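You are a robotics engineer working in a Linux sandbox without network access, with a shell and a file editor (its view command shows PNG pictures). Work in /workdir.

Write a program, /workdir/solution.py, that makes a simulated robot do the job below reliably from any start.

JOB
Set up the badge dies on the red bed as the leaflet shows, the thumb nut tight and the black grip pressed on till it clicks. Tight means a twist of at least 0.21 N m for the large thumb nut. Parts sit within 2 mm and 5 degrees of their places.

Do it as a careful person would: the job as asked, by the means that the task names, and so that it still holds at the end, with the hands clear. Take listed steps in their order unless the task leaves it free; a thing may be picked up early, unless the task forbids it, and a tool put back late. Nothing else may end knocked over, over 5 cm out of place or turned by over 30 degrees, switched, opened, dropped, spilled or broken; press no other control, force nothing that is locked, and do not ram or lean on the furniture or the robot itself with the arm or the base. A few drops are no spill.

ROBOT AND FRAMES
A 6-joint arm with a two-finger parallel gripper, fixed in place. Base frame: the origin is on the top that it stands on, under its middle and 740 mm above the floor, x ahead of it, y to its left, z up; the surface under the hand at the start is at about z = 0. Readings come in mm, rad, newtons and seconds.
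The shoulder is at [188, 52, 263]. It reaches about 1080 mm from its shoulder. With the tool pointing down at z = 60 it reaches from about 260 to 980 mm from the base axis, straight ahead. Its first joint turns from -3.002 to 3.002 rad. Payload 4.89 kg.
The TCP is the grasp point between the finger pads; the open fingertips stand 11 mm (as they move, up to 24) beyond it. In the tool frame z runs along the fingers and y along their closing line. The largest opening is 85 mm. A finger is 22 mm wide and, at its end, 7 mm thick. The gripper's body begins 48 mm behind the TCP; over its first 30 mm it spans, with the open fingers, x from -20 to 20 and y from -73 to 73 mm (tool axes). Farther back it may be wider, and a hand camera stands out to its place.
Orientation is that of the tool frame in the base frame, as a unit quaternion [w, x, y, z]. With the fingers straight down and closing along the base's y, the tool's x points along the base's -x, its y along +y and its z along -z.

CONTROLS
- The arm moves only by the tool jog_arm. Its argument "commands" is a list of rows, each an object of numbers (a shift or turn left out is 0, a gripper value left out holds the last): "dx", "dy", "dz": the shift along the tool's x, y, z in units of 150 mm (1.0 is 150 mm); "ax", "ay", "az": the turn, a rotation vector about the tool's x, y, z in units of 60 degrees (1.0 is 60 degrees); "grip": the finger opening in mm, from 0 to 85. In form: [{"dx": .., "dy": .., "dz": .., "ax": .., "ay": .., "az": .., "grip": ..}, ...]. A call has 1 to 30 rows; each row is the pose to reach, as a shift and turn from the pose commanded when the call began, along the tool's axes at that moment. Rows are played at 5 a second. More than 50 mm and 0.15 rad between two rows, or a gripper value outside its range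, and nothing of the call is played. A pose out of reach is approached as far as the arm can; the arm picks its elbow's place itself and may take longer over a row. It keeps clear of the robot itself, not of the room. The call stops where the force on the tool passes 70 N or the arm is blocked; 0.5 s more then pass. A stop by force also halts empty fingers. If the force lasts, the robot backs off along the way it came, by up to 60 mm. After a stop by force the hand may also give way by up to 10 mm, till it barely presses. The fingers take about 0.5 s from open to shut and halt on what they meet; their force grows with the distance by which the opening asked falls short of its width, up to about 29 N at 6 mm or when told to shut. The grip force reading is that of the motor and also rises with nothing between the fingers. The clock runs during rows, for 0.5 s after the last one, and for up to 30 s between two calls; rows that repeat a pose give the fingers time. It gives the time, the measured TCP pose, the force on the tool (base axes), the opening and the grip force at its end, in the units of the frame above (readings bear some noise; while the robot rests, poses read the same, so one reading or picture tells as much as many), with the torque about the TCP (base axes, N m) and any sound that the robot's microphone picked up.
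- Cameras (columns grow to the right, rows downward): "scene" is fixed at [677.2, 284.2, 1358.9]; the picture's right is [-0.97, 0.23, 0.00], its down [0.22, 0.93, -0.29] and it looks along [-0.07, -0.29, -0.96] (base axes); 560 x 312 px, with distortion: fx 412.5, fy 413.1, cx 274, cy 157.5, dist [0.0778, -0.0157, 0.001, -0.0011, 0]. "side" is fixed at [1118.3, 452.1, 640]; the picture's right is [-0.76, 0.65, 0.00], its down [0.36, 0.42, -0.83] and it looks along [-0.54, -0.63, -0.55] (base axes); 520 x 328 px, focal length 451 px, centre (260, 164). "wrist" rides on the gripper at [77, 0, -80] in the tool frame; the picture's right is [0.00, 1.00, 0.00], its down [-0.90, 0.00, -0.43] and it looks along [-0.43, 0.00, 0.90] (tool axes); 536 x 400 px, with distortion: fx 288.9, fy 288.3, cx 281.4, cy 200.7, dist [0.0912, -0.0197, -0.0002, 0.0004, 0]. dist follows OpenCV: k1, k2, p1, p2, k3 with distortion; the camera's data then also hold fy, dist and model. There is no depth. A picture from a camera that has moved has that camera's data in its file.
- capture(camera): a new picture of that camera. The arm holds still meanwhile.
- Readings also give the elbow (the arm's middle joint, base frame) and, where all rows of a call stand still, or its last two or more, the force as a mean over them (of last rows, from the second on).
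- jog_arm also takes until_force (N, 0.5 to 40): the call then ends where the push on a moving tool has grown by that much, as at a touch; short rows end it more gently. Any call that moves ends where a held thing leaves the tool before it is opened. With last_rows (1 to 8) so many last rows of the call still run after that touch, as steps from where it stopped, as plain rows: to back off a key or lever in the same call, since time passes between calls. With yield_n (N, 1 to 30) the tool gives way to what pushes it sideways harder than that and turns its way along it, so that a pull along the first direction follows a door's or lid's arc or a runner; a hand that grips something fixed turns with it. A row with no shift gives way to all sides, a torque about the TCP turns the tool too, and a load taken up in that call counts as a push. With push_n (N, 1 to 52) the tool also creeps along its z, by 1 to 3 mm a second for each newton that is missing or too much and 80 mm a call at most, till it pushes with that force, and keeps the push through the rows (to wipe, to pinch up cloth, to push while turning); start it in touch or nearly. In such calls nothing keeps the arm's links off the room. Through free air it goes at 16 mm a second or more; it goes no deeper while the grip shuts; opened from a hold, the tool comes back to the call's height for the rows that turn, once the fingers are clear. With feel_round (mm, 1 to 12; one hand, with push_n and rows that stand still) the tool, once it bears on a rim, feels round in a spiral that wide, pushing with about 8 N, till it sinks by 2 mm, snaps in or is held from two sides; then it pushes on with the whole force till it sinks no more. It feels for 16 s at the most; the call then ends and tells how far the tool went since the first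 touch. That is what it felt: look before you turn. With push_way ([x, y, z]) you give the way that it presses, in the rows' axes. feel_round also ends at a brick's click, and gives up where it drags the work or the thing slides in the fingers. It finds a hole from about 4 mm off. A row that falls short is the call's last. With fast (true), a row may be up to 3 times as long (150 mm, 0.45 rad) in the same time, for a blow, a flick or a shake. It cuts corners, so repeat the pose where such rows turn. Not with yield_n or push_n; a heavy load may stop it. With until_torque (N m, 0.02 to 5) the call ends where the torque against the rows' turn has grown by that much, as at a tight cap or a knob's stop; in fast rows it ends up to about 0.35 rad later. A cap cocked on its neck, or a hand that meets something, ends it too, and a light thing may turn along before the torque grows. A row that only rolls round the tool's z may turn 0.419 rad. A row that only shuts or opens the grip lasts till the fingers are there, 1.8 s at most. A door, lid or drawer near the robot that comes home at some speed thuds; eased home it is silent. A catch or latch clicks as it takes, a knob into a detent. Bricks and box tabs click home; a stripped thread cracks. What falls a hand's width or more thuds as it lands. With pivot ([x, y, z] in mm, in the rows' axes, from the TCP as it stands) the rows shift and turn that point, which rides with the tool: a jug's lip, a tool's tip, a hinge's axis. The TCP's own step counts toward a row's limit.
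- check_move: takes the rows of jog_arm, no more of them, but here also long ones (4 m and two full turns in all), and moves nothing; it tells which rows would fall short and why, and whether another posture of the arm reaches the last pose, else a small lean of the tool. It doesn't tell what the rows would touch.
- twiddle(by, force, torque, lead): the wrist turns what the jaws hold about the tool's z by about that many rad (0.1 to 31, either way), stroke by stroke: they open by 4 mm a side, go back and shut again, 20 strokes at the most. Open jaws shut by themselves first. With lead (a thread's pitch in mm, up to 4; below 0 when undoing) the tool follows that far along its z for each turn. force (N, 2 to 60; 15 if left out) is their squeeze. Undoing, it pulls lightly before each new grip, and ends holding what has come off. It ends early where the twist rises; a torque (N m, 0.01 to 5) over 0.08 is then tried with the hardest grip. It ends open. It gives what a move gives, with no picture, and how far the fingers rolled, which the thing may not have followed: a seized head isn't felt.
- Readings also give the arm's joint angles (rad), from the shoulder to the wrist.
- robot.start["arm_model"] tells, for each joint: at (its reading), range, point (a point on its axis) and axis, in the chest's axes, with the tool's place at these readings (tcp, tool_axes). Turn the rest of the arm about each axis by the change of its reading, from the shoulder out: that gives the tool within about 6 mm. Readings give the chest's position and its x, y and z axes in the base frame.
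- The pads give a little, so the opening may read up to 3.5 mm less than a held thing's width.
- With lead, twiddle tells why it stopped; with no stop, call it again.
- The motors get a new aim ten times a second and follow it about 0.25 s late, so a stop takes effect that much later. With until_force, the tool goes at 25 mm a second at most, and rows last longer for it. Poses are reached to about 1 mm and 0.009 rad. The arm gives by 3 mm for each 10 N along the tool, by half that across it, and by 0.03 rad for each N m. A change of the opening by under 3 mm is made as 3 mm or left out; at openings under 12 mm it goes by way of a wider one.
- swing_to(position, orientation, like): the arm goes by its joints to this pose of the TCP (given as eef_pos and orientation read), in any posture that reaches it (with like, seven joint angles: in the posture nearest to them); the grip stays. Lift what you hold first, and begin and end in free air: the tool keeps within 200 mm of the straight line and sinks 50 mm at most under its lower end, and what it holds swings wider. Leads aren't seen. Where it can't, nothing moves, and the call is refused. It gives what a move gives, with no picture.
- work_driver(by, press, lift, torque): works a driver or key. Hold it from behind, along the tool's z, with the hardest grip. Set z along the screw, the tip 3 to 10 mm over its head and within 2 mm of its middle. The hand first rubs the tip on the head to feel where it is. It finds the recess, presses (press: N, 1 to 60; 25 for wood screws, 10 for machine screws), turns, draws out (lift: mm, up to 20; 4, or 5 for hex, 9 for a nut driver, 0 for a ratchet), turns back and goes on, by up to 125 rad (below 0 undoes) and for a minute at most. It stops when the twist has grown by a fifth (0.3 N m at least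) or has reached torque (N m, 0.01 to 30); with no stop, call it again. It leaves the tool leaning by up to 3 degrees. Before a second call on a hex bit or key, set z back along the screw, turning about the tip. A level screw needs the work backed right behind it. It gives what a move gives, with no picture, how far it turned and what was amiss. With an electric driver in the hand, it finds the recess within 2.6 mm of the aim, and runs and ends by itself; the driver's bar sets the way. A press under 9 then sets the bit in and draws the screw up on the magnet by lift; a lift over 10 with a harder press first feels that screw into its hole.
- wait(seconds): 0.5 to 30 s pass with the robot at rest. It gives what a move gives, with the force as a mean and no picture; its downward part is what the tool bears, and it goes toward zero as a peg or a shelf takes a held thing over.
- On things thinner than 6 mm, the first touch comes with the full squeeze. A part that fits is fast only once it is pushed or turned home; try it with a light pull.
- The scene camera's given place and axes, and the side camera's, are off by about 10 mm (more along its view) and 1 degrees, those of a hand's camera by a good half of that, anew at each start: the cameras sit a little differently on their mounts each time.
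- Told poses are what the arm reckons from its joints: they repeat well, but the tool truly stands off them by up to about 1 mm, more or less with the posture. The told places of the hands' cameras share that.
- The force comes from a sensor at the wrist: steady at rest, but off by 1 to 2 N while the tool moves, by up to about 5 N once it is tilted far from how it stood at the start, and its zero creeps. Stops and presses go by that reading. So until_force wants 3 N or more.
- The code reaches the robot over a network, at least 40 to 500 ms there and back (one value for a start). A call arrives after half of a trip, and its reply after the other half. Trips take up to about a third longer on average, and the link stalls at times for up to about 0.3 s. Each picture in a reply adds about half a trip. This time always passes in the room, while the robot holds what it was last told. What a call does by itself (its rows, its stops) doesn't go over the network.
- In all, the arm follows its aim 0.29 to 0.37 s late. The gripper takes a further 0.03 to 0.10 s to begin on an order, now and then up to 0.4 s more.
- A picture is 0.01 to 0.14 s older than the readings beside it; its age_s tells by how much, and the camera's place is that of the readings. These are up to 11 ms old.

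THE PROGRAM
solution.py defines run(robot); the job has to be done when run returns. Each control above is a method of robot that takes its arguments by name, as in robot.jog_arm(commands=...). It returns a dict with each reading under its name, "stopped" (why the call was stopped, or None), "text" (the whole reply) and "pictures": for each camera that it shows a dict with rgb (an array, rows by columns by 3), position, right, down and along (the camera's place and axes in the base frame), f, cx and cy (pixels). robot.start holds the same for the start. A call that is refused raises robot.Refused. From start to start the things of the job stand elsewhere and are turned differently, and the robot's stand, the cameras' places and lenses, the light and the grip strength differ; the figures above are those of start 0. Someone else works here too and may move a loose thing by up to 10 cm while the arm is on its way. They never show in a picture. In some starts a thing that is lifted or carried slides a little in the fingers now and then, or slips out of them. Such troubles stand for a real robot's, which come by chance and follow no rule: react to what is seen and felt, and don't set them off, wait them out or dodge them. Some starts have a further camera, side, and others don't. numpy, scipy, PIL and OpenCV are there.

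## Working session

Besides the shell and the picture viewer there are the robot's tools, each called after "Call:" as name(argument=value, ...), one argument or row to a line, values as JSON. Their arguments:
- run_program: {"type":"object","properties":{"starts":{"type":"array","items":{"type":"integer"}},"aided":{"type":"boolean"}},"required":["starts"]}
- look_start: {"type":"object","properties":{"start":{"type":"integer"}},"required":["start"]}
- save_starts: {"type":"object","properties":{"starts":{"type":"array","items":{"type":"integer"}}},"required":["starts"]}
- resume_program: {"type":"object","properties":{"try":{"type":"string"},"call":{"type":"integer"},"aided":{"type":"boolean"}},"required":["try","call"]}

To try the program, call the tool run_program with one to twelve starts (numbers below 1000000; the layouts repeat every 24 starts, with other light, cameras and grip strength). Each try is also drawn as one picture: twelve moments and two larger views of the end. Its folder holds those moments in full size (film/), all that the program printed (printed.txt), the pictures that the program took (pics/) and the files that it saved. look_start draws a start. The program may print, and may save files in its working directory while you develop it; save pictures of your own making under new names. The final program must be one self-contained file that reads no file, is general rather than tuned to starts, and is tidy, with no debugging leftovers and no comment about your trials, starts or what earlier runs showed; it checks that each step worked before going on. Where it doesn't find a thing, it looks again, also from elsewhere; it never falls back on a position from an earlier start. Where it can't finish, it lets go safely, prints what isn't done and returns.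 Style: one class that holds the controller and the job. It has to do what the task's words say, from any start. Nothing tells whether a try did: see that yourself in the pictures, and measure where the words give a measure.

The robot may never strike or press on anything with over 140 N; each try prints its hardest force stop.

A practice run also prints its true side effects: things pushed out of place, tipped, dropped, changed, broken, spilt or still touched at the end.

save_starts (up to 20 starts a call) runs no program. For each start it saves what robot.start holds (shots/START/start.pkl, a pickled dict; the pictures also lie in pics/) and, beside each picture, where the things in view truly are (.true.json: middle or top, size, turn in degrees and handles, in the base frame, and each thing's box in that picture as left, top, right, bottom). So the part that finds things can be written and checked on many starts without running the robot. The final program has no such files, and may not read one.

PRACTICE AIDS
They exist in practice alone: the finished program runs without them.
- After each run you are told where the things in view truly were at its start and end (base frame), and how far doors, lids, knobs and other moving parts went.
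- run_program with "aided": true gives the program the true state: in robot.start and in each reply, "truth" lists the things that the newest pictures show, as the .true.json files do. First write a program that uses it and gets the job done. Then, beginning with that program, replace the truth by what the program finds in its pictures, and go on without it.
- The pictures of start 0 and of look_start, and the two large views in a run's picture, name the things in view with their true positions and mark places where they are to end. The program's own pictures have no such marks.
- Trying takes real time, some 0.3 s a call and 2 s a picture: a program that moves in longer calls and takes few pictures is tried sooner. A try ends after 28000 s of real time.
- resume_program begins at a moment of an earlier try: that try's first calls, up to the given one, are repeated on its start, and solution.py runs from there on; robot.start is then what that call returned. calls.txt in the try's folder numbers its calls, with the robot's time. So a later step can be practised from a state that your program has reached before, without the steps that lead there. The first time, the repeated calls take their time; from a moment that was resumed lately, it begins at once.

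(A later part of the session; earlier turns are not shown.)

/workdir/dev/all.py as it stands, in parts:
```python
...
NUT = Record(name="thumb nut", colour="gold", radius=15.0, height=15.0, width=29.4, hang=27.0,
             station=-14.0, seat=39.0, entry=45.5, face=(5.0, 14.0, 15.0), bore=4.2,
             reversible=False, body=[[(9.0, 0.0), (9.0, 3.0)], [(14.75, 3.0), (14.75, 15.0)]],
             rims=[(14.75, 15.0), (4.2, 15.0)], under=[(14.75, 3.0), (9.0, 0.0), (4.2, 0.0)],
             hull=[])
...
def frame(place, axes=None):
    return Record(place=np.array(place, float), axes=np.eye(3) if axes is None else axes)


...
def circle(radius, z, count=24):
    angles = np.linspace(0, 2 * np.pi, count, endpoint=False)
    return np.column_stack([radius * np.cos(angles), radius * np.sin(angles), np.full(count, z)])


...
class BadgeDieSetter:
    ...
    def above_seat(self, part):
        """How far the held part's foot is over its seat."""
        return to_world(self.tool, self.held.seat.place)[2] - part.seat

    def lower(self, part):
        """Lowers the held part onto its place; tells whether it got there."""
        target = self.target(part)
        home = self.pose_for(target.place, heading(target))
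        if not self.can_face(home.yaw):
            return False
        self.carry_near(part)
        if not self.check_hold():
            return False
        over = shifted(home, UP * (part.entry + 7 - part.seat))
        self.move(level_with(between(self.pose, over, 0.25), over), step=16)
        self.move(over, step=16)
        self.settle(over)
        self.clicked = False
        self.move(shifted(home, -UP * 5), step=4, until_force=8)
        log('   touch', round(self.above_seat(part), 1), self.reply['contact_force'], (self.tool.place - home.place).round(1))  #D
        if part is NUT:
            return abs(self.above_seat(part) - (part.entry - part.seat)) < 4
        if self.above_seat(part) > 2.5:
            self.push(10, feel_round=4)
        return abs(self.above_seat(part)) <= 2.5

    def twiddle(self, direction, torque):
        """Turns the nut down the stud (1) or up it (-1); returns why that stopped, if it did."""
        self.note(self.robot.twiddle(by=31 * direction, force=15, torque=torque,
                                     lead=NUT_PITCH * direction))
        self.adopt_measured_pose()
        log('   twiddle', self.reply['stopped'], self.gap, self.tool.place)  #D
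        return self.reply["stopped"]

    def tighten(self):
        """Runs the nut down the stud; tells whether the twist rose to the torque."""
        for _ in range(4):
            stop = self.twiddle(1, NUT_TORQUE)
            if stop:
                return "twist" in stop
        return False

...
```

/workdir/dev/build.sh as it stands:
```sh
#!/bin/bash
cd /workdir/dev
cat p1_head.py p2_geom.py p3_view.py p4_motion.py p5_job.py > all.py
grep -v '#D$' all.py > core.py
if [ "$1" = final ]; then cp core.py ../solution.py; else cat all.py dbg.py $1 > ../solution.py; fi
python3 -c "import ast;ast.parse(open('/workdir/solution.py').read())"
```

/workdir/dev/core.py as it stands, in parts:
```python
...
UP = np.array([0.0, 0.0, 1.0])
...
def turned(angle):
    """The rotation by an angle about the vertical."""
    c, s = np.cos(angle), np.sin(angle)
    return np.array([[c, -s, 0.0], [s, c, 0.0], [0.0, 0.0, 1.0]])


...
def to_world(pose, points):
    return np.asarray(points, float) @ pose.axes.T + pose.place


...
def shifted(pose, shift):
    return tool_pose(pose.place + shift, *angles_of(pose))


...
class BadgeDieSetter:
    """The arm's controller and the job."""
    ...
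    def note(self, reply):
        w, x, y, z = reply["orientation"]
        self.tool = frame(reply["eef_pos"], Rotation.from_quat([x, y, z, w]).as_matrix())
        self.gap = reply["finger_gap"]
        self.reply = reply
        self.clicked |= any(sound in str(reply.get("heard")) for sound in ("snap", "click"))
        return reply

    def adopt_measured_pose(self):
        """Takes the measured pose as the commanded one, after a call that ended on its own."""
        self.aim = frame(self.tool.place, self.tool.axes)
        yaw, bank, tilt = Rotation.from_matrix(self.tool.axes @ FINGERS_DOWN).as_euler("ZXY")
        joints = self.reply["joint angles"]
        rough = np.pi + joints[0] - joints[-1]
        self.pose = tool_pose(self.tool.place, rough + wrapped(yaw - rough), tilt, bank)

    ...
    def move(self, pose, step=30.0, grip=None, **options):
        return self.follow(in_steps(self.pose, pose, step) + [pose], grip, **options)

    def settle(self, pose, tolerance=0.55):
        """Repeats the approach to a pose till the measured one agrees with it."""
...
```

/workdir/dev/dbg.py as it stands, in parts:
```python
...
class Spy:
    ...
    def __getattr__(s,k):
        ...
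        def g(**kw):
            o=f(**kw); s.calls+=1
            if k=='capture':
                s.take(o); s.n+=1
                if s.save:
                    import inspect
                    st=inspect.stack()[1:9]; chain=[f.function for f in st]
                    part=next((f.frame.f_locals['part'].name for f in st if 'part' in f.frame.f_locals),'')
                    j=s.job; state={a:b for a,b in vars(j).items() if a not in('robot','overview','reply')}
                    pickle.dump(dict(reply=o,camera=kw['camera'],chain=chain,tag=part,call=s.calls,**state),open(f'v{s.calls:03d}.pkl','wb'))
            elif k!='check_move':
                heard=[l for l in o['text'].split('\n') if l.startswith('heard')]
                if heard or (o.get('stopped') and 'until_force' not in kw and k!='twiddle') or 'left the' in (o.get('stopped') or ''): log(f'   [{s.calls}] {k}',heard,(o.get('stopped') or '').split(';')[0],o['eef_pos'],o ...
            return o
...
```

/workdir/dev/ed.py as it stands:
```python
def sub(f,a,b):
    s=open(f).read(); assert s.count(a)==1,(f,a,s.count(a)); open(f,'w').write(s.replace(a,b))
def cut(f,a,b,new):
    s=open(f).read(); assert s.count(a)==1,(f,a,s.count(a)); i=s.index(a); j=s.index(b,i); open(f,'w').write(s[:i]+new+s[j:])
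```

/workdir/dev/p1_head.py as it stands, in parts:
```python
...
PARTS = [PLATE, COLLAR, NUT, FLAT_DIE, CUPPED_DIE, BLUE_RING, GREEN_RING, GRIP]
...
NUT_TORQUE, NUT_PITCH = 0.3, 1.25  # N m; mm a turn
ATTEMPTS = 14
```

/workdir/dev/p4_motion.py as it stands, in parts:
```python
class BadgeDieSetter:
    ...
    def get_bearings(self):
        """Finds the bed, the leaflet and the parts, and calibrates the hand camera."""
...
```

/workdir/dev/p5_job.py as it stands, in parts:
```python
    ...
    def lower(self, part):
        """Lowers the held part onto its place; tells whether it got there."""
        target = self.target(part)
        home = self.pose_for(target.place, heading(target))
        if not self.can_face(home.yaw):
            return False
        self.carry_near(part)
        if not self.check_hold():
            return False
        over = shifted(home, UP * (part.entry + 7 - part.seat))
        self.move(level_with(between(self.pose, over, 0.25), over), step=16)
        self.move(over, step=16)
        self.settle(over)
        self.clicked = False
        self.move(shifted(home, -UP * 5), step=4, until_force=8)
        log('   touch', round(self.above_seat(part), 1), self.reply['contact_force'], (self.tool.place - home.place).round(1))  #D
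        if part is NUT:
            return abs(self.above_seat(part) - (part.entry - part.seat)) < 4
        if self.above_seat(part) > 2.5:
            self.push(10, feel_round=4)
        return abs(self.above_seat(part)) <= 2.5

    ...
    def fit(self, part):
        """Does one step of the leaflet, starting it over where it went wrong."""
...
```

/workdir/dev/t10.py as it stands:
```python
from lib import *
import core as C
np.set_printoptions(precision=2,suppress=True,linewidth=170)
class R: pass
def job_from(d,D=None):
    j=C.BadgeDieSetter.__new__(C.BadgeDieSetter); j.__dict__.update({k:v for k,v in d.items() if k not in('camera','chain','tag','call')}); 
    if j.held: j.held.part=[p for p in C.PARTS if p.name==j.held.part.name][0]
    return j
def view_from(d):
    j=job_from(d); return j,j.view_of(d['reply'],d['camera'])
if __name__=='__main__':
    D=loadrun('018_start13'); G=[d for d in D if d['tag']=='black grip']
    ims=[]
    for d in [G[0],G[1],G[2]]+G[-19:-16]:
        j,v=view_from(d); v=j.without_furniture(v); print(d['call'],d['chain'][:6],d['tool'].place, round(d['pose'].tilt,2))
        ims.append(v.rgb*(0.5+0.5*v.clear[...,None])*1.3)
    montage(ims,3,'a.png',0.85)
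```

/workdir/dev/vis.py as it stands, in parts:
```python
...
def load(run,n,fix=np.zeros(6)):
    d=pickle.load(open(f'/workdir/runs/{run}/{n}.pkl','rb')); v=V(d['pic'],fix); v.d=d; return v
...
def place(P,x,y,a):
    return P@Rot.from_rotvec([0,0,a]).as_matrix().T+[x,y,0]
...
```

Call:
resume_program(
  try="047_start3007",
  call=76,
  aided=true,
)

```text
start 3007: the program ran to its end; ended at 137 s after 1 calls; force stops 0; side effects: die nut is still touched; picture: runs/050_start3007/film.png
truly, at the start (base frame, mm): die plate middle [492.0, -336.0, 12.0], turned 167.0 degrees; nylon collar middle [670.0, -105.0, 6.0], turned 111.0 degrees; flat die middle [285.0, -392.0, 13.0], turned 131.0 degrees; blue die ring middle [780.0, -281.0, 8.0], turned -91.0 degrees; cupped die middle [846.0, -474.0, 13.0], turned -153.0 degrees; green die ring middle [246.0, -159.0, 8.0], turned -146.0 degrees; large thumb nut middle [659.0, -350.0, 8.0], turned 106.0 degrees; plate grip middle [484.0, -70.0, 13.0], turned 46.0 degrees; leaflet middle [576.0, -545.0, 133.0], turned -178.0 degrees
truly, at the end (base frame, mm): die plate middle [515.0, -214.0, 28.0], turned -179.0 degrees; nylon collar middle [529.0, -214.0, 34.0], turned 111.0 degrees; flat die middle [285.0, -392.0, 13.0], turned 131.0 degrees; blue die ring middle [780.0, -281.0, 8.0], turned -91.0 degrees; cupped die middle [846.0, -474.0, 13.0], turned -153.0 degrees; green die ring middle [246.0, -159.0, 8.0], turned -146.0 degrees; large thumb nut middle [659.0, -350.0, 8.0], turned 106.0 degrees; plate grip middle [484.0, -70.0, 13.0], turned 46.0 degrees; leaflet middle [576.0, -545.0, 133.0], turned -178.0 degrees
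{'eef_pos': [658.8, -349.7, 26.9], 'orientation': [0.001, -0.015, 1.0, 0.001], 'finger_gap': 28.8}
{'name': 'large thumb nut', 'centre': [659.0, -350.0, 8.0], 'size': [30.0, 30.0, 15.0], 'yaw': 106.0, 'tilt': 0, 'foot_top_z': [0.0, 15.0]}
```

Call:
resume_program(
  try="047_start3007",
  call=78,
  aided=true,
)

```text
start 3007: the program ran to its end; ended at 141 s after 1 calls; force stops 0; side effects: die nut is still touched; picture: runs/051_start3007/film.png
truly, at the start (base frame, mm): die plate middle [492.0, -336.0, 12.0], turned 167.0 degrees; nylon collar middle [670.0, -105.0, 6.0], turned 111.0 degrees; flat die middle [285.0, -392.0, 13.0], turned 131.0 degrees; blue die ring middle [780.0, -281.0, 8.0], turned -91.0 degrees; cupped die middle [846.0, -474.0, 13.0], turned -153.0 degrees; green die ring middle [246.0, -159.0, 8.0], turned -146.0 degrees; large thumb nut middle [659.0, -350.0, 8.0], turned 106.0 degrees; plate grip middle [484.0, -70.0, 13.0], turned 46.0 degrees; leaflet middle [576.0, -545.0, 133.0], turned -178.0 degrees
truly, at the end (base frame, mm): die plate middle [515.0, -214.0, 28.0], turned -179.0 degrees; nylon collar middle [529.0, -214.0, 34.0], turned 111.0 degrees; flat die middle [285.0, -392.0, 13.0], turned 131.0 degrees; blue die ring middle [780.0, -281.0, 8.0], turned -91.0 degrees; cupped die middle [846.0, -474.0, 13.0], turned -153.0 degrees; green die ring middle [246.0, -159.0, 8.0], turned -146.0 degrees; large thumb nut middle [530.0, -289.0, 44.0], turned 106.0 degrees; plate grip middle [484.0, -70.0, 13.0], turned 46.0 degrees; leaflet middle [576.0, -545.0, 133.0], turned -178.0 degrees
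{'eef_pos': [530.5, -288.4, 63.4], 'orientation': [0.001, -0.015, 1.0, 0.001], 'finger_gap': 28.8}
{'name': 'large thumb nut', 'centre': [530.0, -289.0, 44.0], 'size': [30.0, 30.0, 15.0], 'yaw': 106.0, 'tilt': 0, 'foot_top_z': [36.0, 51.0]}
```

Call:
resume_program(
  try="047_start3007",
  call=80,
  aided=true,
)

```text
start 3007: the program ran to its end; ended at 144 s after 1 calls; force stops 0; side effects: die nut is still touched; picture: runs/052_start3007/film.png
truly, at the start (base frame, mm): die plate middle [492.0, -336.0, 12.0], turned 167.0 degrees; nylon collar middle [670.0, -105.0, 6.0], turned 111.0 degrees; flat die middle [285.0, -392.0, 13.0], turned 131.0 degrees; blue die ring middle [780.0, -281.0, 8.0], turned -91.0 degrees; cupped die middle [846.0, -474.0, 13.0], turned -153.0 degrees; green die ring middle [246.0, -159.0, 8.0], turned -146.0 degrees; large thumb nut middle [659.0, -350.0, 8.0], turned 106.0 degrees; plate grip middle [484.0, -70.0, 13.0], turned 46.0 degrees; leaflet middle [576.0, -545.0, 133.0], turned -178.0 degrees
truly, at the end (base frame, mm): die plate middle [515.0, -214.0, 28.0], turned -179.0 degrees; nylon collar middle [529.0, -214.0, 34.0], turned 111.0 degrees; flat die middle [285.0, -392.0, 13.0], turned 131.0 degrees; blue die ring middle [780.0, -281.0, 8.0], turned -91.0 degrees; cupped die middle [846.0, -474.0, 13.0], turned -153.0 degrees; green die ring middle [246.0, -159.0, 8.0], turned -146.0 degrees; large thumb nut middle [528.0, -214.0, 60.0], turned 106.0 degrees; plate grip middle [484.0, -70.0, 13.0], turned 46.0 degrees; leaflet middle [576.0, -545.0, 133.0], turned -178.0 degrees
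{'eef_pos': [527.9, -213.8, 79.9], 'orientation': [0.001, -0.015, 1.0, 0.001], 'finger_gap': 28.8}
{'name': 'large thumb nut', 'centre': [528.0, -214.0, 60.0], 'size': [30.0, 30.0, 15.0], 'yaw': 106.0, 'tilt': 0, 'foot_top_z': [53.0, 68.0]}
```

```bash
cd /workdir; cp dev/good_047.py solution.py; cd runs; grep -h -A1 "^   touch [4-9]" 0[34]*/log.txt | grep -B1 twiddle | grep touch | awk '{print $2}' | sort -n | uniq -c | tr '\n' ';'; echo; grep -h "twiddle" 0[1-4]*/log.txt | awk '{$NF="";print $2,$3,$4,$5}' | sed 's/[0-9.[]\+//g' | sort | uniq -c; grep -h "^   hold 2[89]" 0[34]*/log.txt | awk '$3>0.7' | head -30
```

```text
      1 6.0;      1 6.1;      3 6.2;      4 6.3;      3 6.4;      7 6.5;      3 6.6;      3 6.7;      1 6.8;      1 7.8;      1 8.2;
     69 None   
     66 the twist at the
```

```bash
cd /workdir/dev; cat > t38.py <<'E'
from t10 import *
import os
rows=[];keep={}
for r in sorted(glob.glob('../runs/*')):
    if int(os.path.basename(r)[:3])<17: continue
    fs=sorted(glob.glob(r+'/v*.pkl'))
    if len(fs)<40: continue
    D=[pickle.load(open(f,'rb')) for f in fs]
    d=D[-1]
    if 'thumb nut' not in d['fitted']: continue
    tr=lambda d,n:next((np.array(t['centre']) for t in d['reply'].get('truth') or [] if t['name']==n),None)
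    after=[tr(x,'large thumb nut') for x in D if 'thumb nut' in x['fitted']]
    after=[a for a in after if a is not None]
    H=[x for x in D if x['held'] and x['held'].part.name=='thumb nut' and 'check_hold' in x['chain']]
    if not after or not H or tr(H[-1],'large thumb nut') is None: continue
    h=H[-1]; stud=np.mean(after,0); A=d['bed'].axes
    eh=(C.to_world(h['tool'],C.to_world(h['held'].seat,[0,0,7.5]))-tr(h,'large thumb nut'))@A
    e=[((p-stud)@A-eh)[:2] for p in (d['bed'].place,d['fitted']['nylon collar'].place,C.to_world(h['fitted']['plate'],[-14,0,0]),d['fitted']['thumb nut'].place)]
    rows.append(np.r_[np.ravel(e),eh[:2]]); keep[r]=rows[-1]
R=np.array(rows); print(len(R)); np.save('aim.npy',R)
for name,e in (('bed',R[:,:2]),('collar',R[:,2:4]),('plate',R[:,4:6]),('nut seen',R[:,6:8]),('hold',R[:,8:]),('bed+collar',(R[:,:2]+R[:,2:4])/2),('all3',(R[:,:2]+R[:,2:4]+R[:,4:6])/3)):
    n=np.linalg.norm(e,axis=1); print(name,'mean',e.mean(0),'sd',e.std(0),'top',np.sort(n)[-5:])
E
python3 t38.py; cd ../runs; grep -B3 -A3 "^   touch \(7.8\|8.2\)" 0[34]*/log.txt | cut -c1-170 | head -40
```

```text
57
bed mean [ 0.3 -0.1] sd [0.56 0.54] top [1.26 1.32 1.52 1.56 1.58]
collar mean [-0.02  0.  ] sd [0.69 0.66] top [1.45 1.48 1.6  1.68 1.73]
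plate mean [ 0.23 -0.01] sd [0.74 0.58] top [1.59 1.61 1.61 1.64 1.67]
nut seen mean [0.14 0.1 ] sd [0.52 0.51] top [1.15 1.15 1.17 1.3  1.48]
hold mean [-0.18  0.13] sd [0.51 0.54] top [1.13 1.32 1.33 1.47 1.66]
bed+collar mean [ 0.14 -0.05] sd [0.59 0.59] top [1.28 1.36 1.4  1.45 1.6 ]
all3 mean [ 0.17 -0.04] sd [0.61 0.55] top [1.33 1.33 1.36 1.37 1.38]
032_start92/log.txt-   hover share 1.0 0.93 [ 806.2 -165.3    0.1] T[806, -165, 8] y-160 t0
032_start92/log.txt-   gripped 29.1 0.94 [-0.37 -0.65 27.19]
032_start92/log.txt-   hold 29.1 0.2 0.96 T[569, -147, 43] y-161 t0 off[ 0.6 -0.8 -0.1]
032_start92/log.txt:   touch 8.2 [4.1, -2.1, -3.3] [ 1.  -0.6  8.1]
032_start92/log.txt-   twiddle None 5.6
032_start92/log.txt-   twiddle None 2.4
032_start92/log.txt-   twiddle the twist at the wrist rose to the torque asked for 2.0
--
032_start93/log.txt-   hover share 1.0 0.99 [772.  -66.1   0.7] T[772, -65, 8] y23 t0
032_start93/log.txt-   gripped 29.3 1.0 [-0.09 -0.16 26.34]
032_start93/log.txt-   hold 29.3 0.3 1.02 T[529, -102, 44] y23 t0 off[ 0.1 -0.6  0.1]
032_start93/log.txt:   touch 7.8 [0.3, -0.2, -2.1] [-0.  -0.6  7.7]
032_start93/log.txt-   twiddle None 3.4
032_start93/log.txt-   twiddle the twist at the wrist rose to the torque asked for 0.8
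032_start93/log.txt-   inspect thumb nut 0.99 [-0.6   0.53 -0.13] [ 0.  -0.3  0. ] T[535, -178, 46] y-77 t0
```

```bash
cd /workdir/dev; cat > x4.py <<'E'
def run(robot):
    j=BadgeDieSetter.__new__(BadgeDieSetter); j.robot=robot; j.clicked=False; j.note(robot.start); j.adopt_measured_pose()
    np.set_printoptions(precision=1,suppress=True)
    def nut():
        t=[t for t in robot.capture(camera='wrist')['truth'] if t['name']=='large thumb nut'][0]; return t['centre'],t['tilt']
    over=j.pose
    for dx,dy in [(1.8,0),(1.2,0),(2.4,0),(1.8,1),(1.8,-1),(0.6,0),(3,0),(1.8,1.8),(1.8,-1.8),(0,0),(3.6,0)]:
        o=shifted(over,np.array([dx,dy,0])); j.move(o); j.settle(o,0.3); p0=j.tool.place
        j.move(shifted(o,-UP*18),step=4,until_force=8)
        a=(j.tool.place,j.reply['contact_force'],j.reply['ft_torque'])
        n=nut()
        stuck=j.move(shifted(j.pose,UP*7),step=2,until_force=5)
        print(dx,dy,p0,a,n,stuck,j.tool.place[2])
E
cat core.py x4.py > ../solution.py
```

```text
(no output)
```

Call:
resume_program(
  try="047_start3007",
  call=80,
  aided=true,
)

```text
start 3007: the program ran to its end; ended at 229 s after 81 calls; force stops 0; side effects: die nut is still touched; picture: runs/053_start3007/film.png
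truly, at the start (base frame, mm): die plate middle [492.0, -336.0, 12.0], turned 167.0 degrees; nylon collar middle [670.0, -105.0, 6.0], turned 111.0 degrees; flat die middle [285.0, -392.0, 13.0], turned 131.0 degrees; blue die ring middle [780.0, -281.0, 8.0], turned -91.0 degrees; cupped die middle [846.0, -474.0, 13.0], turned -153.0 degrees; green die ring middle [246.0, -159.0, 8.0], turned -146.0 degrees; large thumb nut middle [659.0, -350.0, 8.0], turned 106.0 degrees; plate grip middle [484.0, -70.0, 13.0], turned 46.0 degrees; leaflet middle [576.0, -545.0, 133.0], turned -178.0 degrees
truly, at the end (base frame, mm): die plate middle [515.0, -214.0, 28.0], turned -179.0 degrees; nylon collar middle [529.0, -214.0, 34.0], turned 111.0 degrees; flat die middle [285.0, -392.0, 13.0], turned 131.0 degrees; blue die ring middle [780.0, -281.0, 8.0], turned -91.0 degrees; cupped die middle [846.0, -474.0, 13.0], turned -153.0 degrees; green die ring middle [246.0, -159.0, 8.0], turned -146.0 degrees; large thumb nut middle [530.0, -214.0, 53.0], turned 107.0 degrees; plate grip middle [484.0, -70.0, 13.0], turned 46.0 degrees; leaflet middle [576.0, -545.0, 133.0], turned -178.0 degrees
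1.8 0 [ 529.9 -213.7   79.8] (array([ 529.3, -213.7,   72.5]), [0.8, 0.0, 0.8], [-0.03, 0.11, 0.02]) ([530.0, -214.0, 53.0], 0) True 72.5
1.2 0 [ 529.4 -213.5   79.9] (array([ 529.3, -213.5,   72.5]), [0.1, 0.1, 0.5], [-0.01, 0.0, 0.03]) ([530.0, -214.0, 53.0], 0) True 72.5
2.4 0 [ 530.  -213.8   80.3] (array([ 529.8, -213.6,   72.8]), [0.3, 0.0, 0.5], [0.0, 0.03, 0.01]) ([530.0, -214.0, 53.0], 0) True 72.8
1.8 1 [ 530.4 -212.8   80. ] (array([ 530.1, -213.2,   73.4]), [0.6, -0.9, 0.4], [0.08, 0.03, 0.02]) ([530.0, -214.0, 53.0], 0) True 73.4
1.8 -1 [ 529.6 -215.4   79.5] (array([ 530.1, -213.5,   73.8]), [0.5, -0.1, -2.1], [0.01, 0.05, 0.02]) ([530.0, -214.0, 53.0], 0) True 74.4
0.6 0 [ 528.3 -214.2   79.5] (array([ 529.4, -213.7,   74.3]), [0.2, 0.1, 0.4], [-0.01, 0.02, 0.0]) ([530.0, -214.0, 53.0], 0) True 74.3
3 0 [ 531.3 -214.1   79.3] (array([ 529.9, -213.6,   74.1]), [0.2, 0.4, 0.4], [-0.05, 0.09, 0.02]) ([530.0, -214.0, 53.0], 0) True 74.1
1.8 1.8 [ 530.2 -212.2   80. ] (array([ 529.9, -213.5,   74.7]), [2.4, -3.5, -1.1], [0.02, 0.13, 0.03]) ([530.0, -214.0, 53.0], 0) True 75.5
1.8 -1.8 [ 530.1 -215.3   80.1] (array([ 529.2, -216. ,   75.7]), [0.4, 0.0, 0.4], [-0.02, 0.03, 0.01]) ([529.0, -216.0, 54.0], 1) False 82.6
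0 0 [ 528.  -213.7   80.2] (array([ 528.9, -213.7,   75.3]), [1.8, -0.5, -2.0], [-0.04, 0.07, 0.02]) ([530.0, -214.0, 53.0], 0) False 82.6
3.6 0 [ 531.2 -214.    79.4] (array([ 529.8, -213.6,   75.1]), [-2.4, 1.9, 1.7], [0.04, 0.18, 0.01]) ([530.0, -214.0, 53.0], 0) True 75.2
```

```bash
cd /workdir/dev; python3 - <<'E'
from ed import *
f='p5_job.py'
sub(f,'''        self.move(over, step=16)
        self.settle(over)
''','''        self.move(over, step=16)
        if part is NUT:
            self.start_thread(over)
            return abs(self.above_seat(part) - (part.entry - part.seat)) < 4
        self.settle(over)
''')
sub(f,'''        if part is NUT:
            return abs(self.above_seat(part) - (part.entry - part.seat)) < 4
        if self.above_seat(part) > 2.5:''','''        if self.above_seat(part) > 2.5:''')
sub(f,'''    def twiddle(self''','''    def touch_stud(self, over):
        """Lowers the nut gently from a pose over the stud, till it bears on it."""
        self.settle(over)
        self.move(shifted(over, -UP * 16), step=2, until_force=6)
        log('   stud', self.tool.place, round(self.above_seat(NUT), 1), self.reply['contact_force'])  #D

    def start_thread(self, over):
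        """Tries the nut on and around the stud, till a light pull shows that it has caught."""
        for shift in [np.zeros(3), *circle(1.7, 0, 6)[[0, 3, 1, 4, 2, 5]]]:
            self.touch_stud(shifted(over, shift))
            if self.move(shifted(over, shift), step=1.5, until_force=6):
                log('   caught', self.tool.place, self.reply['contact_force'])  #D
                return
        log('   NOT CAUGHT')  #D
        self.touch_stud(over)

    def twiddle(self''')
E
./build.sh; cat > x4.py <<'E'
def log(*a): print(*a)
def run(robot):
    j=BadgeDieSetter.__new__(BadgeDieSetter); j.robot=robot; j.clicked=False; j.note(robot.start); j.adopt_measured_pose()
    np.set_printoptions(precision=1,suppress=True)
    def nut():
        t=[t for t in robot.capture(camera='wrist')['truth'] if t['name']=='large thumb nut'][0]; return t['centre'],t['tilt']
    j.held=Record(part=NUT,seat=frame([0,0,26.9]))
    j.start_thread(shifted(j.pose,np.array(OFF))); print(nut())
    print(j.tighten(),nut())
E
(cat all.py x4.py; echo "OFF=[0,0,0]") > ../solution.py
```

```text
(no output)
```

Call:
resume_program(
  try="047_start3007",
  call=80,
  aided=true,
)

```text
start 3007: the program ran to its end; ended at 201 s after 26 calls; force stops 0; side effects: none; picture: runs/054_start3007/film.png
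truly, at the start (base frame, mm): die plate middle [492.0, -336.0, 12.0], turned 167.0 degrees; nylon collar middle [670.0, -105.0, 6.0], turned 111.0 degrees; flat die middle [285.0, -392.0, 13.0], turned 131.0 degrees; blue die ring middle [780.0, -281.0, 8.0], turned -91.0 degrees; cupped die middle [846.0, -474.0, 13.0], turned -153.0 degrees; green die ring middle [246.0, -159.0, 8.0], turned -146.0 degrees; large thumb nut middle [659.0, -350.0, 8.0], turned 106.0 degrees; plate grip middle [484.0, -70.0, 13.0], turned 46.0 degrees; leaflet middle [576.0, -545.0, 133.0], turned -178.0 degrees
truly, at the end (base frame, mm): die plate middle [515.0, -214.0, 28.0], turned -179.0 degrees; nylon collar middle [530.0, -214.0, 34.0], turned 108.0 degrees; flat die middle [285.0, -392.0, 13.0], turned 131.0 degrees; blue die ring middle [780.0, -281.0, 8.0], turned -91.0 degrees; cupped die middle [846.0, -474.0, 13.0], turned -153.0 degrees; green die ring middle [246.0, -159.0, 8.0], turned -146.0 degrees; large thumb nut middle [488.0, -218.0, 36.0], turned -105.0 degrees; plate grip middle [484.0, -70.0, 13.0], turned 46.0 degrees; leaflet middle [576.0, -545.0, 133.0], turned -178.0 degrees
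   stud [ 528.1 -214.1   74. ] 8.1 [0.3, -0.3, 0.5]
   stud [ 529.8 -213.6   74.2] 8.3 [0.0, -0.5, 0.6]
   stud [ 526.  -213.4   74.4] 8.5 [0.3, -0.3, 0.7]
   stud [ 529.  -212.8   74. ] 8.1 [0.8, -0.4, 0.6]
   stud [ 527.7 -214.9   74.1] 8.2 [1.1, -0.3, 0.7]
   stud [ 527.  -212.5   74.2] 8.3 [0.7, -0.4, 0.4]
   stud [ 528.8 -215.7   73.8] 7.9 [0.5, -0.1, 0.8]
   NOT CAUGHT
   stud [ 528.1 -213.8   73.8] 7.9 [0.3, 0.0, 0.8]
([527.0, -214.0, 55.0], 13)
   twiddle the grip shut on nothing 0.0 [ 528.7 -213.7   70.2]
False ([488.0, -218.0, 36.0], 180)
```

```bash
cd /workdir/dev; (cat all.py x4.py; echo "OFF=[1.8,2.5,0]") > ../solution.py
```

```text
(no output)
```

Call:
resume_program(
  try="047_start3007",
  call=80,
  aided=true,
)

```text
start 3007: the program ran to its end; ended at 282 s after 7 calls; force stops 0; side effects: none; picture: runs/055_start3007/film.png
truly, at the start (base frame, mm): die plate middle [492.0, -336.0, 12.0], turned 167.0 degrees; nylon collar middle [670.0, -105.0, 6.0], turned 111.0 degrees; flat die middle [285.0, -392.0, 13.0], turned 131.0 degrees; blue die ring middle [780.0, -281.0, 8.0], turned -91.0 degrees; cupped die middle [846.0, -474.0, 13.0], turned -153.0 degrees; green die ring middle [246.0, -159.0, 8.0], turned -146.0 degrees; large thumb nut middle [659.0, -350.0, 8.0], turned 106.0 degrees; plate grip middle [484.0, -70.0, 13.0], turned 46.0 degrees; leaflet middle [576.0, -545.0, 133.0], turned -178.0 degrees
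truly, at the end (base frame, mm): die plate middle [515.0, -214.0, 28.0], turned -179.0 degrees; nylon collar middle [529.0, -214.0, 34.0], turned 111.0 degrees; flat die middle [285.0, -392.0, 13.0], turned 131.0 degrees; blue die ring middle [780.0, -281.0, 8.0], turned -91.0 degrees; cupped die middle [846.0, -474.0, 13.0], turned -153.0 degrees; green die ring middle [246.0, -159.0, 8.0], turned -146.0 degrees; large thumb nut middle [530.0, -214.0, 47.0], turned 44.0 degrees; plate grip middle [484.0, -70.0, 13.0], turned 46.0 degrees; leaflet middle [576.0, -545.0, 133.0], turned -178.0 degrees
   stud [ 529.3 -213.5   72.9] 7.0 [-1.0, -1.9, 0.1]
   caught [ 529.5 -213.1   72.9] [-1.0, -1.6, 0.0]
([530.0, -213.0, 53.0], 0)
   twiddle None 44.5 [ 528.6 -213.2   68.7]
   twiddle the twist at the wrist rose to the torque asked for 44.5 [ 529.3 -213.4   64.8]
True ([530.0, -214.0, 47.0], 0)
```

```bash
cd /workdir/dev; (cat all.py x4.py; echo "OFF=[4.1,-0.6,0]") > ../solution.py
```

```text
(no output)
```

Call:
resume_program(
  try="047_start3007",
  call=80,
  aided=true,
)

```text
start 3007: the program ran to its end; ended at 291 s after 13 calls; force stops 0; side effects: none; picture: runs/056_start3007/film.png
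truly, at the start (base frame, mm): die plate middle [492.0, -336.0, 12.0], turned 167.0 degrees; nylon collar middle [670.0, -105.0, 6.0], turned 111.0 degrees; flat die middle [285.0, -392.0, 13.0], turned 131.0 degrees; blue die ring middle [780.0, -281.0, 8.0], turned -91.0 degrees; cupped die middle [846.0, -474.0, 13.0], turned -153.0 degrees; green die ring middle [246.0, -159.0, 8.0], turned -146.0 degrees; large thumb nut middle [659.0, -350.0, 8.0], turned 106.0 degrees; plate grip middle [484.0, -70.0, 13.0], turned 46.0 degrees; leaflet middle [576.0, -545.0, 133.0], turned -178.0 degrees
truly, at the end (base frame, mm): die plate middle [515.0, -214.0, 28.0], turned -179.0 degrees; nylon collar middle [529.0, -214.0, 34.0], turned 111.0 degrees; flat die middle [285.0, -392.0, 13.0], turned 131.0 degrees; blue die ring middle [780.0, -281.0, 8.0], turned -91.0 degrees; cupped die middle [846.0, -474.0, 13.0], turned -153.0 degrees; green die ring middle [246.0, -159.0, 8.0], turned -146.0 degrees; large thumb nut middle [530.0, -214.0, 47.0], turned 53.0 degrees; plate grip middle [484.0, -70.0, 13.0], turned 46.0 degrees; leaflet middle [576.0, -545.0, 133.0], turned -178.0 degrees
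   stud [ 532.5 -214.5   72.8] 6.9 [0.5, 0.1, 1.2]
   stud [ 533.2 -214.6   73. ] 7.1 [-0.4, -0.2, 0.7]
   stud [ 530.3 -213.7   73. ] 7.1 [0.7, 0.8, 0.5]
   caught [ 530.2 -213.8   73.1] [0.3, 0.4, 0.9]
([529.0, -214.0, 53.0], 1)
   twiddle None 44.5 [ 529.3 -214.    68.8]
   twiddle the twist at the wrist rose to the torque asked for 44.5 [ 529.6 -213.8   64.7]
True ([530.0, -214.0, 47.0], 0)
```

```bash
cd /workdir/dev; python3 - <<'E'
from ed import *
f='p5_job.py'
sub(f,'''            self.start_thread(over)
            return abs(self.above_seat(part) - (part.entry - part.seat)) < 4
''','''            return self.start_thread(shifted(over, next(self.stud_search)))
''')
cut(f,'''    def touch_stud(self''','''    def twiddle(self''','''    def start_thread(self, over):
        """Sets the nut on the stud; tells whether a light pull shows that the thread has caught."""
        self.settle(over)
        self.move(shifted(over, -UP * 16), step=2, until_force=6)
        log('   stud', self.tool.place, round(self.above_seat(NUT), 1), self.reply['contact_force'])  #D
        on_the_tip = abs(self.above_seat(NUT) - (NUT.entry - NUT.seat)) < 4
        return on_the_tip and self.move(over, step=1.5, until_force=6)

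''')
sub('p4_motion.py','''        self.clicked = False
        self.note(robot.start)''','''        self.stud_search = itertools.cycle(np.array(STUD_SEARCH))
        self.clicked = False
        self.note(robot.start)''')
sub('p1_head.py','''ATTEMPTS = 14
''','''ATTEMPTS = 14

# The shifts from the stud's measured place at which the nut is tried, till it catches.
STUD_SEARCH = [(0, 0, 0), (1.5, 0, 0), (-1.5, 0, 0), (0, 1.5, 0), (0, -1.5, 0)]
''')
sub('dbg.py',"('robot','overview','reply')","('robot','overview','reply','stud_search')")
E
cat > nut.py <<'E'
class Nutter(BadgeDieSetter):
    def start_thread(s, over):
        ok=super().start_thread(shifted(over,s.bias)); log('   CAUGHT',ok,s.bias.round(1),s.tool.place); return ok
    def run(s):
        s.get_bearings(); rng=np.random.default_rng(int(abs(s.bed.place[0]*100)))
        s.bias=BIAS*turned(rng.uniform(0,7))[:,0]
        for p in PARTS[:3]: s.fit(p)
        log('DONE')
JOB=Nutter
BIAS=1.9
E
./build.sh nut.py; tail -8 p1_head.py
```

```text
HOVER = 32.0
CARRY_HEIGHT = 36.0
NUT_TORQUE, NUT_PITCH = 0.3, 1.25  # N m; mm a turn
ATTEMPTS = 14

# The shifts from the stud's measured place at which the nut is tried, till it catches.
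STUD_SEARCH = [(0, 0, 0), (1.5, 0, 0), (-1.5, 0, 0), (0, 1.5, 0), (0, -1.5, 0)]
```

Call:
run_program(
  starts=[2200,2201,2202,2204,2205,2206,2207,2208,2210,2211,2213,2238],
  aided=true,
)

```text
start 2200: the program ran to its end; ended at 309 s after 99 calls; force stops 0; side effects: none; picture: runs/057_start2200/film.png
truly, at the start (base frame, mm): die plate middle [540.0, -295.0, 12.0], turned -21.0 degrees; nylon collar middle [687.0, -265.0, 6.0], turned 27.0 degrees; flat die middle [216.0, -405.0, 13.0], turned 42.0 degrees; blue die ring middle [772.0, -235.0, 8.0], turned 113.0 degrees; cupped die middle [763.0, -75.0, 13.0], turned -42.0 degrees; green die ring middle [492.0, -52.0, 8.0], turned 176.0 degrees; large thumb nut middle [819.0, -144.0, 8.0], turned 39.0 degrees; plate grip middle [341.0, -209.0, 13.0], turned 167.0 degrees; leaflet middle [584.0, -496.0, 133.0], turned -171.0 degrees
truly, at the end (base frame, mm): die plate middle [540.0, -185.0, 28.0], turned -175.0 degrees; nylon collar middle [553.0, -184.0, 34.0], turned 27.0 degrees; flat die middle [216.0, -405.0, 13.0], turned 42.0 degrees; blue die ring middle [772.0, -235.0, 8.0], turned 113.0 degrees; cupped die middle [763.0, -75.0, 13.0], turned -42.0 degrees; green die ring middle [492.0, -52.0, 8.0], turned 176.0 degrees; large thumb nut middle [554.0, -184.0, 47.0], turned -6.0 degrees; plate grip middle [341.0, -209.0, 13.0], turned 167.0 degrees; leaflet middle [584.0, -496.0, 133.0], turned -171.0 degrees

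start 2201: the program ran to its end; ended at 331 s after 107 calls; force stops 0; side effects: none; picture: runs/057_start2201/film.png
truly, at the start (base frame, mm): die plate middle [585.0, -341.0, 12.0], turned -146.0 degrees; nylon collar middle [770.0, -467.0, 6.0], turned 166.0 degrees; flat die middle [231.0, -269.0, 13.0], turned 23.0 degrees; blue die ring middle [864.0, -224.0, 8.0], turned -83.0 degrees; cupped die middle [901.0, -347.0, 13.0], turned 117.0 degrees; green die ring middle [263.0, -363.0, 8.0], turned 105.0 degrees; large thumb nut middle [683.0, -117.0, 8.0], turned -103.0 degrees; plate grip middle [325.0, -229.0, 13.0], turned 156.0 degrees; leaflet middle [504.0, -544.0, 133.0], turned 179.0 degrees
truly, at the end (base frame, mm): die plate middle [510.0, -244.0, 28.0], turned 180.0 degrees; nylon collar middle [524.0, -244.0, 34.0], turned -178.0 degrees; flat die middle [231.0, -269.0, 13.0], turned 23.0 degrees; blue die ring middle [864.0, -224.0, 8.0], turned -83.0 degrees; cupped die middle [901.0, -347.0, 13.0], turned 117.0 degrees; green die ring middle [263.0, -363.0, 8.0], turned 105.0 degrees; large thumb nut middle [524.0, -243.0, 47.0], turned -157.0 degrees; plate grip middle [325.0, -229.0, 13.0], turned 156.0 degrees; leaflet middle [504.0, -544.0, 133.0], turned 179.0 degrees

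start 2202: the program ran to its end; ended at 332 s after 107 calls; force stops 0; side effects: none; picture: runs/057_start2202/film.png
truly, at the start (base frame, mm): die plate middle [405.0, -337.0, 12.0], turned 180.0 degrees; nylon collar middle [940.0, -239.0, 6.0], turned -8.0 degrees; flat die middle [440.0, -55.0, 13.0], turned 166.0 degrees; blue die ring middle [717.0, -273.0, 8.0], turned 124.0 degrees; cupped die middle [593.0, -26.0, 13.0], turned -16.0 degrees; green die ring middle [581.0, -275.0, 8.0], turned -138.0 degrees; large thumb nut middle [832.0, -282.0, 8.0], turned -142.0 degrees; plate grip middle [254.0, -199.0, 13.0], turned 169.0 degrees; leaflet middle [583.0, -482.0, 133.0], turned -172.0 degrees
truly, at the end (base frame, mm): die plate middle [576.0, -166.0, 28.0], turned -174.0 degrees; nylon collar middle [591.0, -164.0, 34.0], turned -8.0 degrees; flat die middle [440.0, -55.0, 13.0], turned 166.0 degrees; blue die ring middle [717.0, -273.0, 8.0], turned 124.0 degrees; cupped die middle [593.0, -26.0, 13.0], turned -16.0 degrees; green die ring middle [581.0, -275.0, 8.0], turned -138.0 degrees; large thumb nut middle [591.0, -164.0, 47.0], turned 165.0 degrees; plate grip middle [254.0, -199.0, 13.0], turned 169.0 degrees; leaflet middle [583.0, -482.0, 133.0], turned -172.0 degrees

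start 2204: the program ran to its end; ended at 388 s after 123 calls; force stops 0; side effects: none; picture: runs/057_start2204/film.png
truly, at the start (base frame, mm): die plate middle [597.0, -50.0, 12.0], turned 43.0 degrees; nylon collar middle [535.0, -336.0, 6.0], turned -173.0 degrees; flat die middle [599.0, -333.0, 13.0], turned 110.0 degrees; blue die ring middle [971.0, -262.0, 8.0], turned -152.0 degrees; cupped die middle [878.0, -347.0, 13.0], turned 35.0 degrees; green die ring middle [445.0, -100.0, 8.0], turned 92.0 degrees; large thumb nut middle [806.0, -165.0, 8.0], turned -160.0 degrees; plate grip middle [294.0, -291.0, 13.0], turned -82.0 degrees; bead tube middle [20.0, -487.0, 37.0], turned 165.0 degrees; leaflet middle [530.0, -517.0, 133.0], turned 173.0 degrees; paint bottle middle [-2.0, -608.0, 47.0], turned -151.0 degrees
truly, at the end (base frame, mm): die plate middle [560.0, -223.0, 28.0], turned -178.0 degrees; nylon collar middle [574.0, -222.0, 34.0], turned -173.0 degrees; flat die middle [599.0, -333.0, 13.0], turned 110.0 degrees; blue die ring middle [971.0, -262.0, 8.0], turned -152.0 degrees; cupped die middle [878.0, -347.0, 13.0], turned 35.0 degrees; green die ring middle [445.0, -100.0, 8.0], turned 92.0 degrees; large thumb nut middle [574.0, -223.0, 47.0], turned 98.0 degrees; plate grip middle [294.0, -291.0, 13.0], turned -82.0 degrees; leaflet middle [530.0, -517.0, 133.0], turned 173.0 degrees

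start 2205: the program ran to its end; ended at 317 s after 104 calls; force stops 0; side effects: none; picture: runs/057_start2205/film.png
truly, at the start (base frame, mm): die plate middle [573.0, -77.0, 12.0], turned 11.0 degrees; nylon collar middle [975.0, -152.0, 6.0], turned -167.0 degrees; flat die middle [363.0, -283.0, 13.0], turned 168.0 degrees; blue die ring middle [590.0, -287.0, 8.0], turned -124.0 degrees; cupped die middle [750.0, -262.0, 13.0], turned 13.0 degrees; green die ring middle [273.0, -265.0, 8.0], turned -158.0 degrees; large thumb nut middle [772.0, -65.0, 8.0], turned 23.0 degrees; plate grip middle [447.0, -305.0, 13.0], turned -28.0 degrees; leaflet middle [563.0, -499.0, 133.0], turned -172.0 degrees; bead tube middle [-12.0, -457.0, 37.0], turned 167.0 degrees; paint bottle middle [-30.0, -579.0, 47.0], turned -150.0 degrees
truly, at the end (base frame, mm): die plate middle [520.0, -179.0, 28.0], turned -175.0 degrees; nylon collar middle [534.0, -178.0, 34.0], turned -167.0 degrees; flat die middle [363.0, -283.0, 13.0], turned 168.0 degrees; blue die ring middle [590.0, -287.0, 8.0], turned -124.0 degrees; cupped die middle [750.0, -262.0, 13.0], turned 13.0 degrees; green die ring middle [273.0, -265.0, 8.0], turned -158.0 degrees; large thumb nut middle [535.0, -178.0, 46.0], turned -24.0 degrees; plate grip middle [447.0, -305.0, 13.0], turned -28.0 degrees; leaflet middle [563.0, -499.0, 133.0], turned -172.0 degrees

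start 2206: the program ran to its end; ended at 376 s after 138 calls; force stops 0; side effects: none; picture: runs/057_start2206/film.png
truly, at the start (base frame, mm): die plate middle [601.0, -43.0, 12.0], turned 8.0 degrees; nylon collar middle [796.0, -282.0, 6.0], turned -57.0 degrees; flat die middle [301.0, -275.0, 13.0], turned 140.0 degrees; blue die ring middle [611.0, -145.0, 8.0], turned -114.0 degrees; cupped die middle [561.0, -346.0, 13.0], turned 128.0 degrees; green die ring middle [376.0, -365.0, 8.0], turned -60.0 degrees; large thumb nut middle [799.0, -210.0, 8.0], turned 155.0 degrees; plate grip middle [380.0, -77.0, 13.0], turned 106.0 degrees; leaflet middle [630.0, -549.0, 133.0], turned -177.0 degrees; bead tube middle [-11.0, -483.0, 37.0], turned 163.0 degrees
truly, at the end (base frame, mm): die plate middle [540.0, -243.0, 28.0], turned 180.0 degrees; nylon collar middle [555.0, -244.0, 34.0], turned -57.0 degrees; flat die middle [301.0, -275.0, 13.0], turned 140.0 degrees; blue die ring middle [611.0, -145.0, 8.0], turned -114.0 degrees; cupped die middle [561.0, -346.0, 13.0], turned 128.0 degrees; green die ring middle [376.0, -365.0, 8.0], turned -60.0 degrees; large thumb nut middle [554.0, -243.0, 47.0], turned 115.0 degrees; plate grip middle [380.0, -77.0, 13.0], turned 106.0 degrees; leaflet middle [630.0, -549.0, 133.0], turned -177.0 degrees

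start 2207: the program ran to its end; ended at 361 s after 111 calls; force stops 0; side effects: none; picture: runs/057_start2207/film.png
truly, at the start (base frame, mm): die plate middle [672.0, -249.0, 12.0], turned -145.0 degrees; nylon collar middle [807.0, -188.0, 6.0], turned 3.0 degrees; flat die middle [173.0, -290.0, 13.0], turned -148.0 degrees; blue die ring middle [707.0, 41.0, 8.0], turned -72.0 degrees; cupped die middle [941.0, -107.0, 13.0], turned 99.0 degrees; green die ring middle [454.0, -310.0, 8.0], turned 85.0 degrees; large thumb nut middle [864.0, -299.0, 8.0], turned 171.0 degrees; plate grip middle [333.0, -290.0, 13.0], turned -58.0 degrees
truly, at the end (base frame, mm): die plate middle [554.0, -182.0, 28.0], turned -173.0 degrees; nylon collar middle [568.0, -179.0, 34.0], turned 3.0 degrees; flat die middle [173.0, -290.0, 13.0], turned -148.0 degrees; blue die ring middle [707.0, 41.0, 8.0], turned -72.0 degrees; cupped die middle [941.0, -107.0, 13.0], turned 99.0 degrees; green die ring middle [454.0, -310.0, 8.0], turned 85.0 degrees; large thumb nut middle [568.0, -180.0, 47.0], turned 133.0 degrees; plate grip middle [333.0, -290.0, 13.0], turned -58.0 degrees; leaflet middle [598.0, -493.0, 133.0], turned -175.0 degrees

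start 2208: the program ran to its end; ended at 318 s after 105 calls; force stops 0; side effects: none; picture: runs/057_start2208/film.png
truly, at the start (base frame, mm): die plate middle [503.0, -287.0, 12.0], turned 19.0 degrees; nylon collar middle [701.0, -259.0, 6.0], turned 95.0 degrees; flat die middle [337.0, -214.0, 13.0], turned 134.0 degrees; blue die ring middle [745.0, -93.0, 8.0], turned -92.0 degrees; cupped die middle [832.0, -364.0, 13.0], turned -19.0 degrees; green die ring middle [571.0, -66.0, 8.0], turned 117.0 degrees; large thumb nut middle [836.0, -31.0, 8.0], turned -16.0 degrees; plate grip middle [431.0, -69.0, 13.0], turned 178.0 degrees
truly, at the end (base frame, mm): die plate middle [567.0, -159.0, 28.0], turned 179.0 degrees; nylon collar middle [581.0, -159.0, 34.0], turned 96.0 degrees; flat die middle [337.0, -214.0, 13.0], turned 134.0 degrees; blue die ring middle [745.0, -93.0, 8.0], turned -92.0 degrees; cupped die middle [832.0, -364.0, 13.0], turned -19.0 degrees; green die ring middle [571.0, -66.0, 8.0], turned 117.0 degrees; large thumb nut middle [581.0, -159.0, 47.0], turned -70.0 degrees; plate grip middle [431.0, -69.0, 13.0], turned 178.0 degrees; leaflet middle [547.0, -479.0, 133.0], turned -177.0 degrees

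start 2210: the program ran to its end; ended at 519 s after 195 calls; force stops 0; side effects: none; picture: runs/057_start2210/film.png
truly, at the start (base frame, mm): die plate middle [456.0, -323.0, 12.0], turned 164.0 degrees; nylon collar middle [880.0, -224.0, 6.0], turned -169.0 degrees; flat die middle [234.0, -240.0, 13.0], turned 118.0 degrees; blue die ring middle [706.0, -286.0, 8.0], turned -104.0 degrees; cupped die middle [704.0, -160.0, 13.0], turned 30.0 degrees; green die ring middle [268.0, -338.0, 8.0], turned 75.0 degrees; large thumb nut middle [773.0, -364.0, 8.0], turned -72.0 degrees; plate grip middle [342.0, -126.0, 13.0], turned 164.0 degrees; leaflet middle [470.0, -511.0, 133.0], turned -180.0 degrees; bead tube middle [-17.0, -398.0, 37.0], turned 159.0 degrees; paint bottle middle [-51.0, -516.0, 47.0], turned -157.0 degrees
truly, at the end (base frame, mm): die plate middle [548.0, -194.0, 28.0], turned 177.0 degrees; nylon collar middle [562.0, -194.0, 34.0], turned -169.0 degrees; flat die middle [234.0, -240.0, 13.0], turned 118.0 degrees; blue die ring middle [702.0, -283.0, 8.0], turned -105.0 degrees; cupped die middle [704.0, -160.0, 13.0], turned 30.0 degrees; green die ring middle [268.0, -338.0, 8.0], turned 75.0 degrees; large thumb nut middle [562.0, -195.0, 47.0], turned -83.0 degrees; plate grip middle [342.0, -126.0, 13.0], turned 164.0 degrees; leaflet middle [470.0, -511.0, 133.0], turned -180.0 degrees

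start 2211: the program ran to its end; ended at 499 s after 170 calls; force stops 0; side effects: none; picture: runs/057_start2211/film.png
truly, at the start (base frame, mm): die plate middle [396.0, -382.0, 12.0], turned -9.0 degrees; nylon collar middle [826.0, -367.0, 6.0], turned -46.0 degrees; flat die middle [493.0, -135.0, 13.0], turned 20.0 degrees; blue die ring middle [607.0, -367.0, 8.0], turned 32.0 degrees; cupped die middle [762.0, -174.0, 13.0], turned -47.0 degrees; green die ring middle [358.0, -171.0, 8.0], turned 59.0 degrees; large thumb nut middle [773.0, -295.0, 8.0], turned 137.0 degrees; plate grip middle [322.0, -309.0, 13.0], turned 124.0 degrees; leaflet middle [558.0, -566.0, 133.0], turned 179.0 degrees
truly, at the end (base frame, mm): die plate middle [532.0, -258.0, 28.0], turned 175.0 degrees; nylon collar middle [547.0, -259.0, 34.0], turned -46.0 degrees; flat die middle [493.0, -135.0, 13.0], turned 20.0 degrees; blue die ring middle [607.0, -367.0, 8.0], turned 32.0 degrees; cupped die middle [762.0, -174.0, 13.0], turned -47.0 degrees; green die ring middle [358.0, -170.0, 8.0], turned 58.0 degrees; large thumb nut middle [546.0, -259.0, 47.0], turned 97.0 degrees; plate grip middle [322.0, -309.0, 13.0], turned 124.0 degrees; leaflet middle [558.0, -566.0, 133.0], turned 179.0 degrees

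start 2213: the program ran to its end; ended at 279 s after 84 calls; force stops 0; side effects: none; picture: runs/057_start2213/film.png
truly, at the start (base frame, mm): die plate middle [624.0, -15.0, 12.0], turned -12.0 degrees; nylon collar middle [353.0, -137.0, 6.0], turned 106.0 degrees; flat die middle [882.0, -68.0, 13.0], turned -19.0 degrees; blue die ring middle [546.0, -274.0, 8.0], turned 133.0 degrees; cupped die middle [467.0, 26.0, 13.0], turned -11.0 degrees; green die ring middle [767.0, -266.0, 8.0], turned 0.0 degrees; large thumb nut middle [388.0, -300.0, 8.0], turned -42.0 degrees; plate grip middle [809.0, 15.0, 13.0], turned -161.0 degrees; leaflet middle [684.0, 198.0, 133.0], turned 5.0 degrees
truly, at the end (base frame, mm): die plate middle [583.0, -126.0, 28.0], turned 2.0 degrees; nylon collar middle [571.0, -126.0, 34.0], turned 106.0 degrees; flat die middle [882.0, -68.0, 13.0], turned -19.0 degrees; blue die ring middle [546.0, -274.0, 8.0], turned 133.0 degrees; cupped die middle [467.0, 26.0, 13.0], turned -11.0 degrees; green die ring middle [767.0, -266.0, 8.0], turned 0.0 degrees; large thumb nut middle [570.0, -126.0, 47.0], turned -98.0 degrees; plate grip middle [809.0, 15.0, 13.0], turned -161.0 degrees; leaflet middle [684.0, 198.0, 133.0], turned 5.0 degrees

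start 2238: the program ran to its end; ended at 312 s after 101 calls; force stops 0; side effects: none; picture: runs/057_start2238/film.png
truly, at the start (base frame, mm): die plate middle [286.0, -721.0, 12.0], turned -99.0 degrees; nylon collar middle [18.0, -381.0, 6.0], turned -154.0 degrees; flat die middle [189.0, -829.0, 13.0], turned -88.0 degrees; blue die ring middle [366.0, -281.0, 8.0], turned 156.0 degrees; cupped die middle [273.0, -391.0, 13.0], turned -14.0 degrees; green die ring middle [106.0, -514.0, 8.0], turned 108.0 degrees; large thumb nut middle [269.0, -287.0, 8.0], turned 33.0 degrees; plate grip middle [49.0, -756.0, 13.0], turned -136.0 degrees; leaflet middle [511.0, -536.0, 133.0], turned -94.0 degrees
truly, at the end (base frame, mm): die plate middle [186.0, -581.0, 28.0], turned -94.0 degrees; nylon collar middle [188.0, -567.0, 34.0], turned -154.0 degrees; flat die middle [189.0, -829.0, 13.0], turned -88.0 degrees; blue die ring middle [366.0, -281.0, 8.0], turned 156.0 degrees; cupped die middle [273.0, -391.0, 13.0], turned -14.0 degrees; green die ring middle [106.0, -514.0, 8.0], turned 108.0 degrees; large thumb nut middle [187.0, -568.0, 47.0], turned -23.0 degrees; plate grip middle [49.0, -756.0, 13.0], turned -136.0 degrees; leaflet middle [511.0, -536.0, 133.0], turned -94.0 degrees
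```

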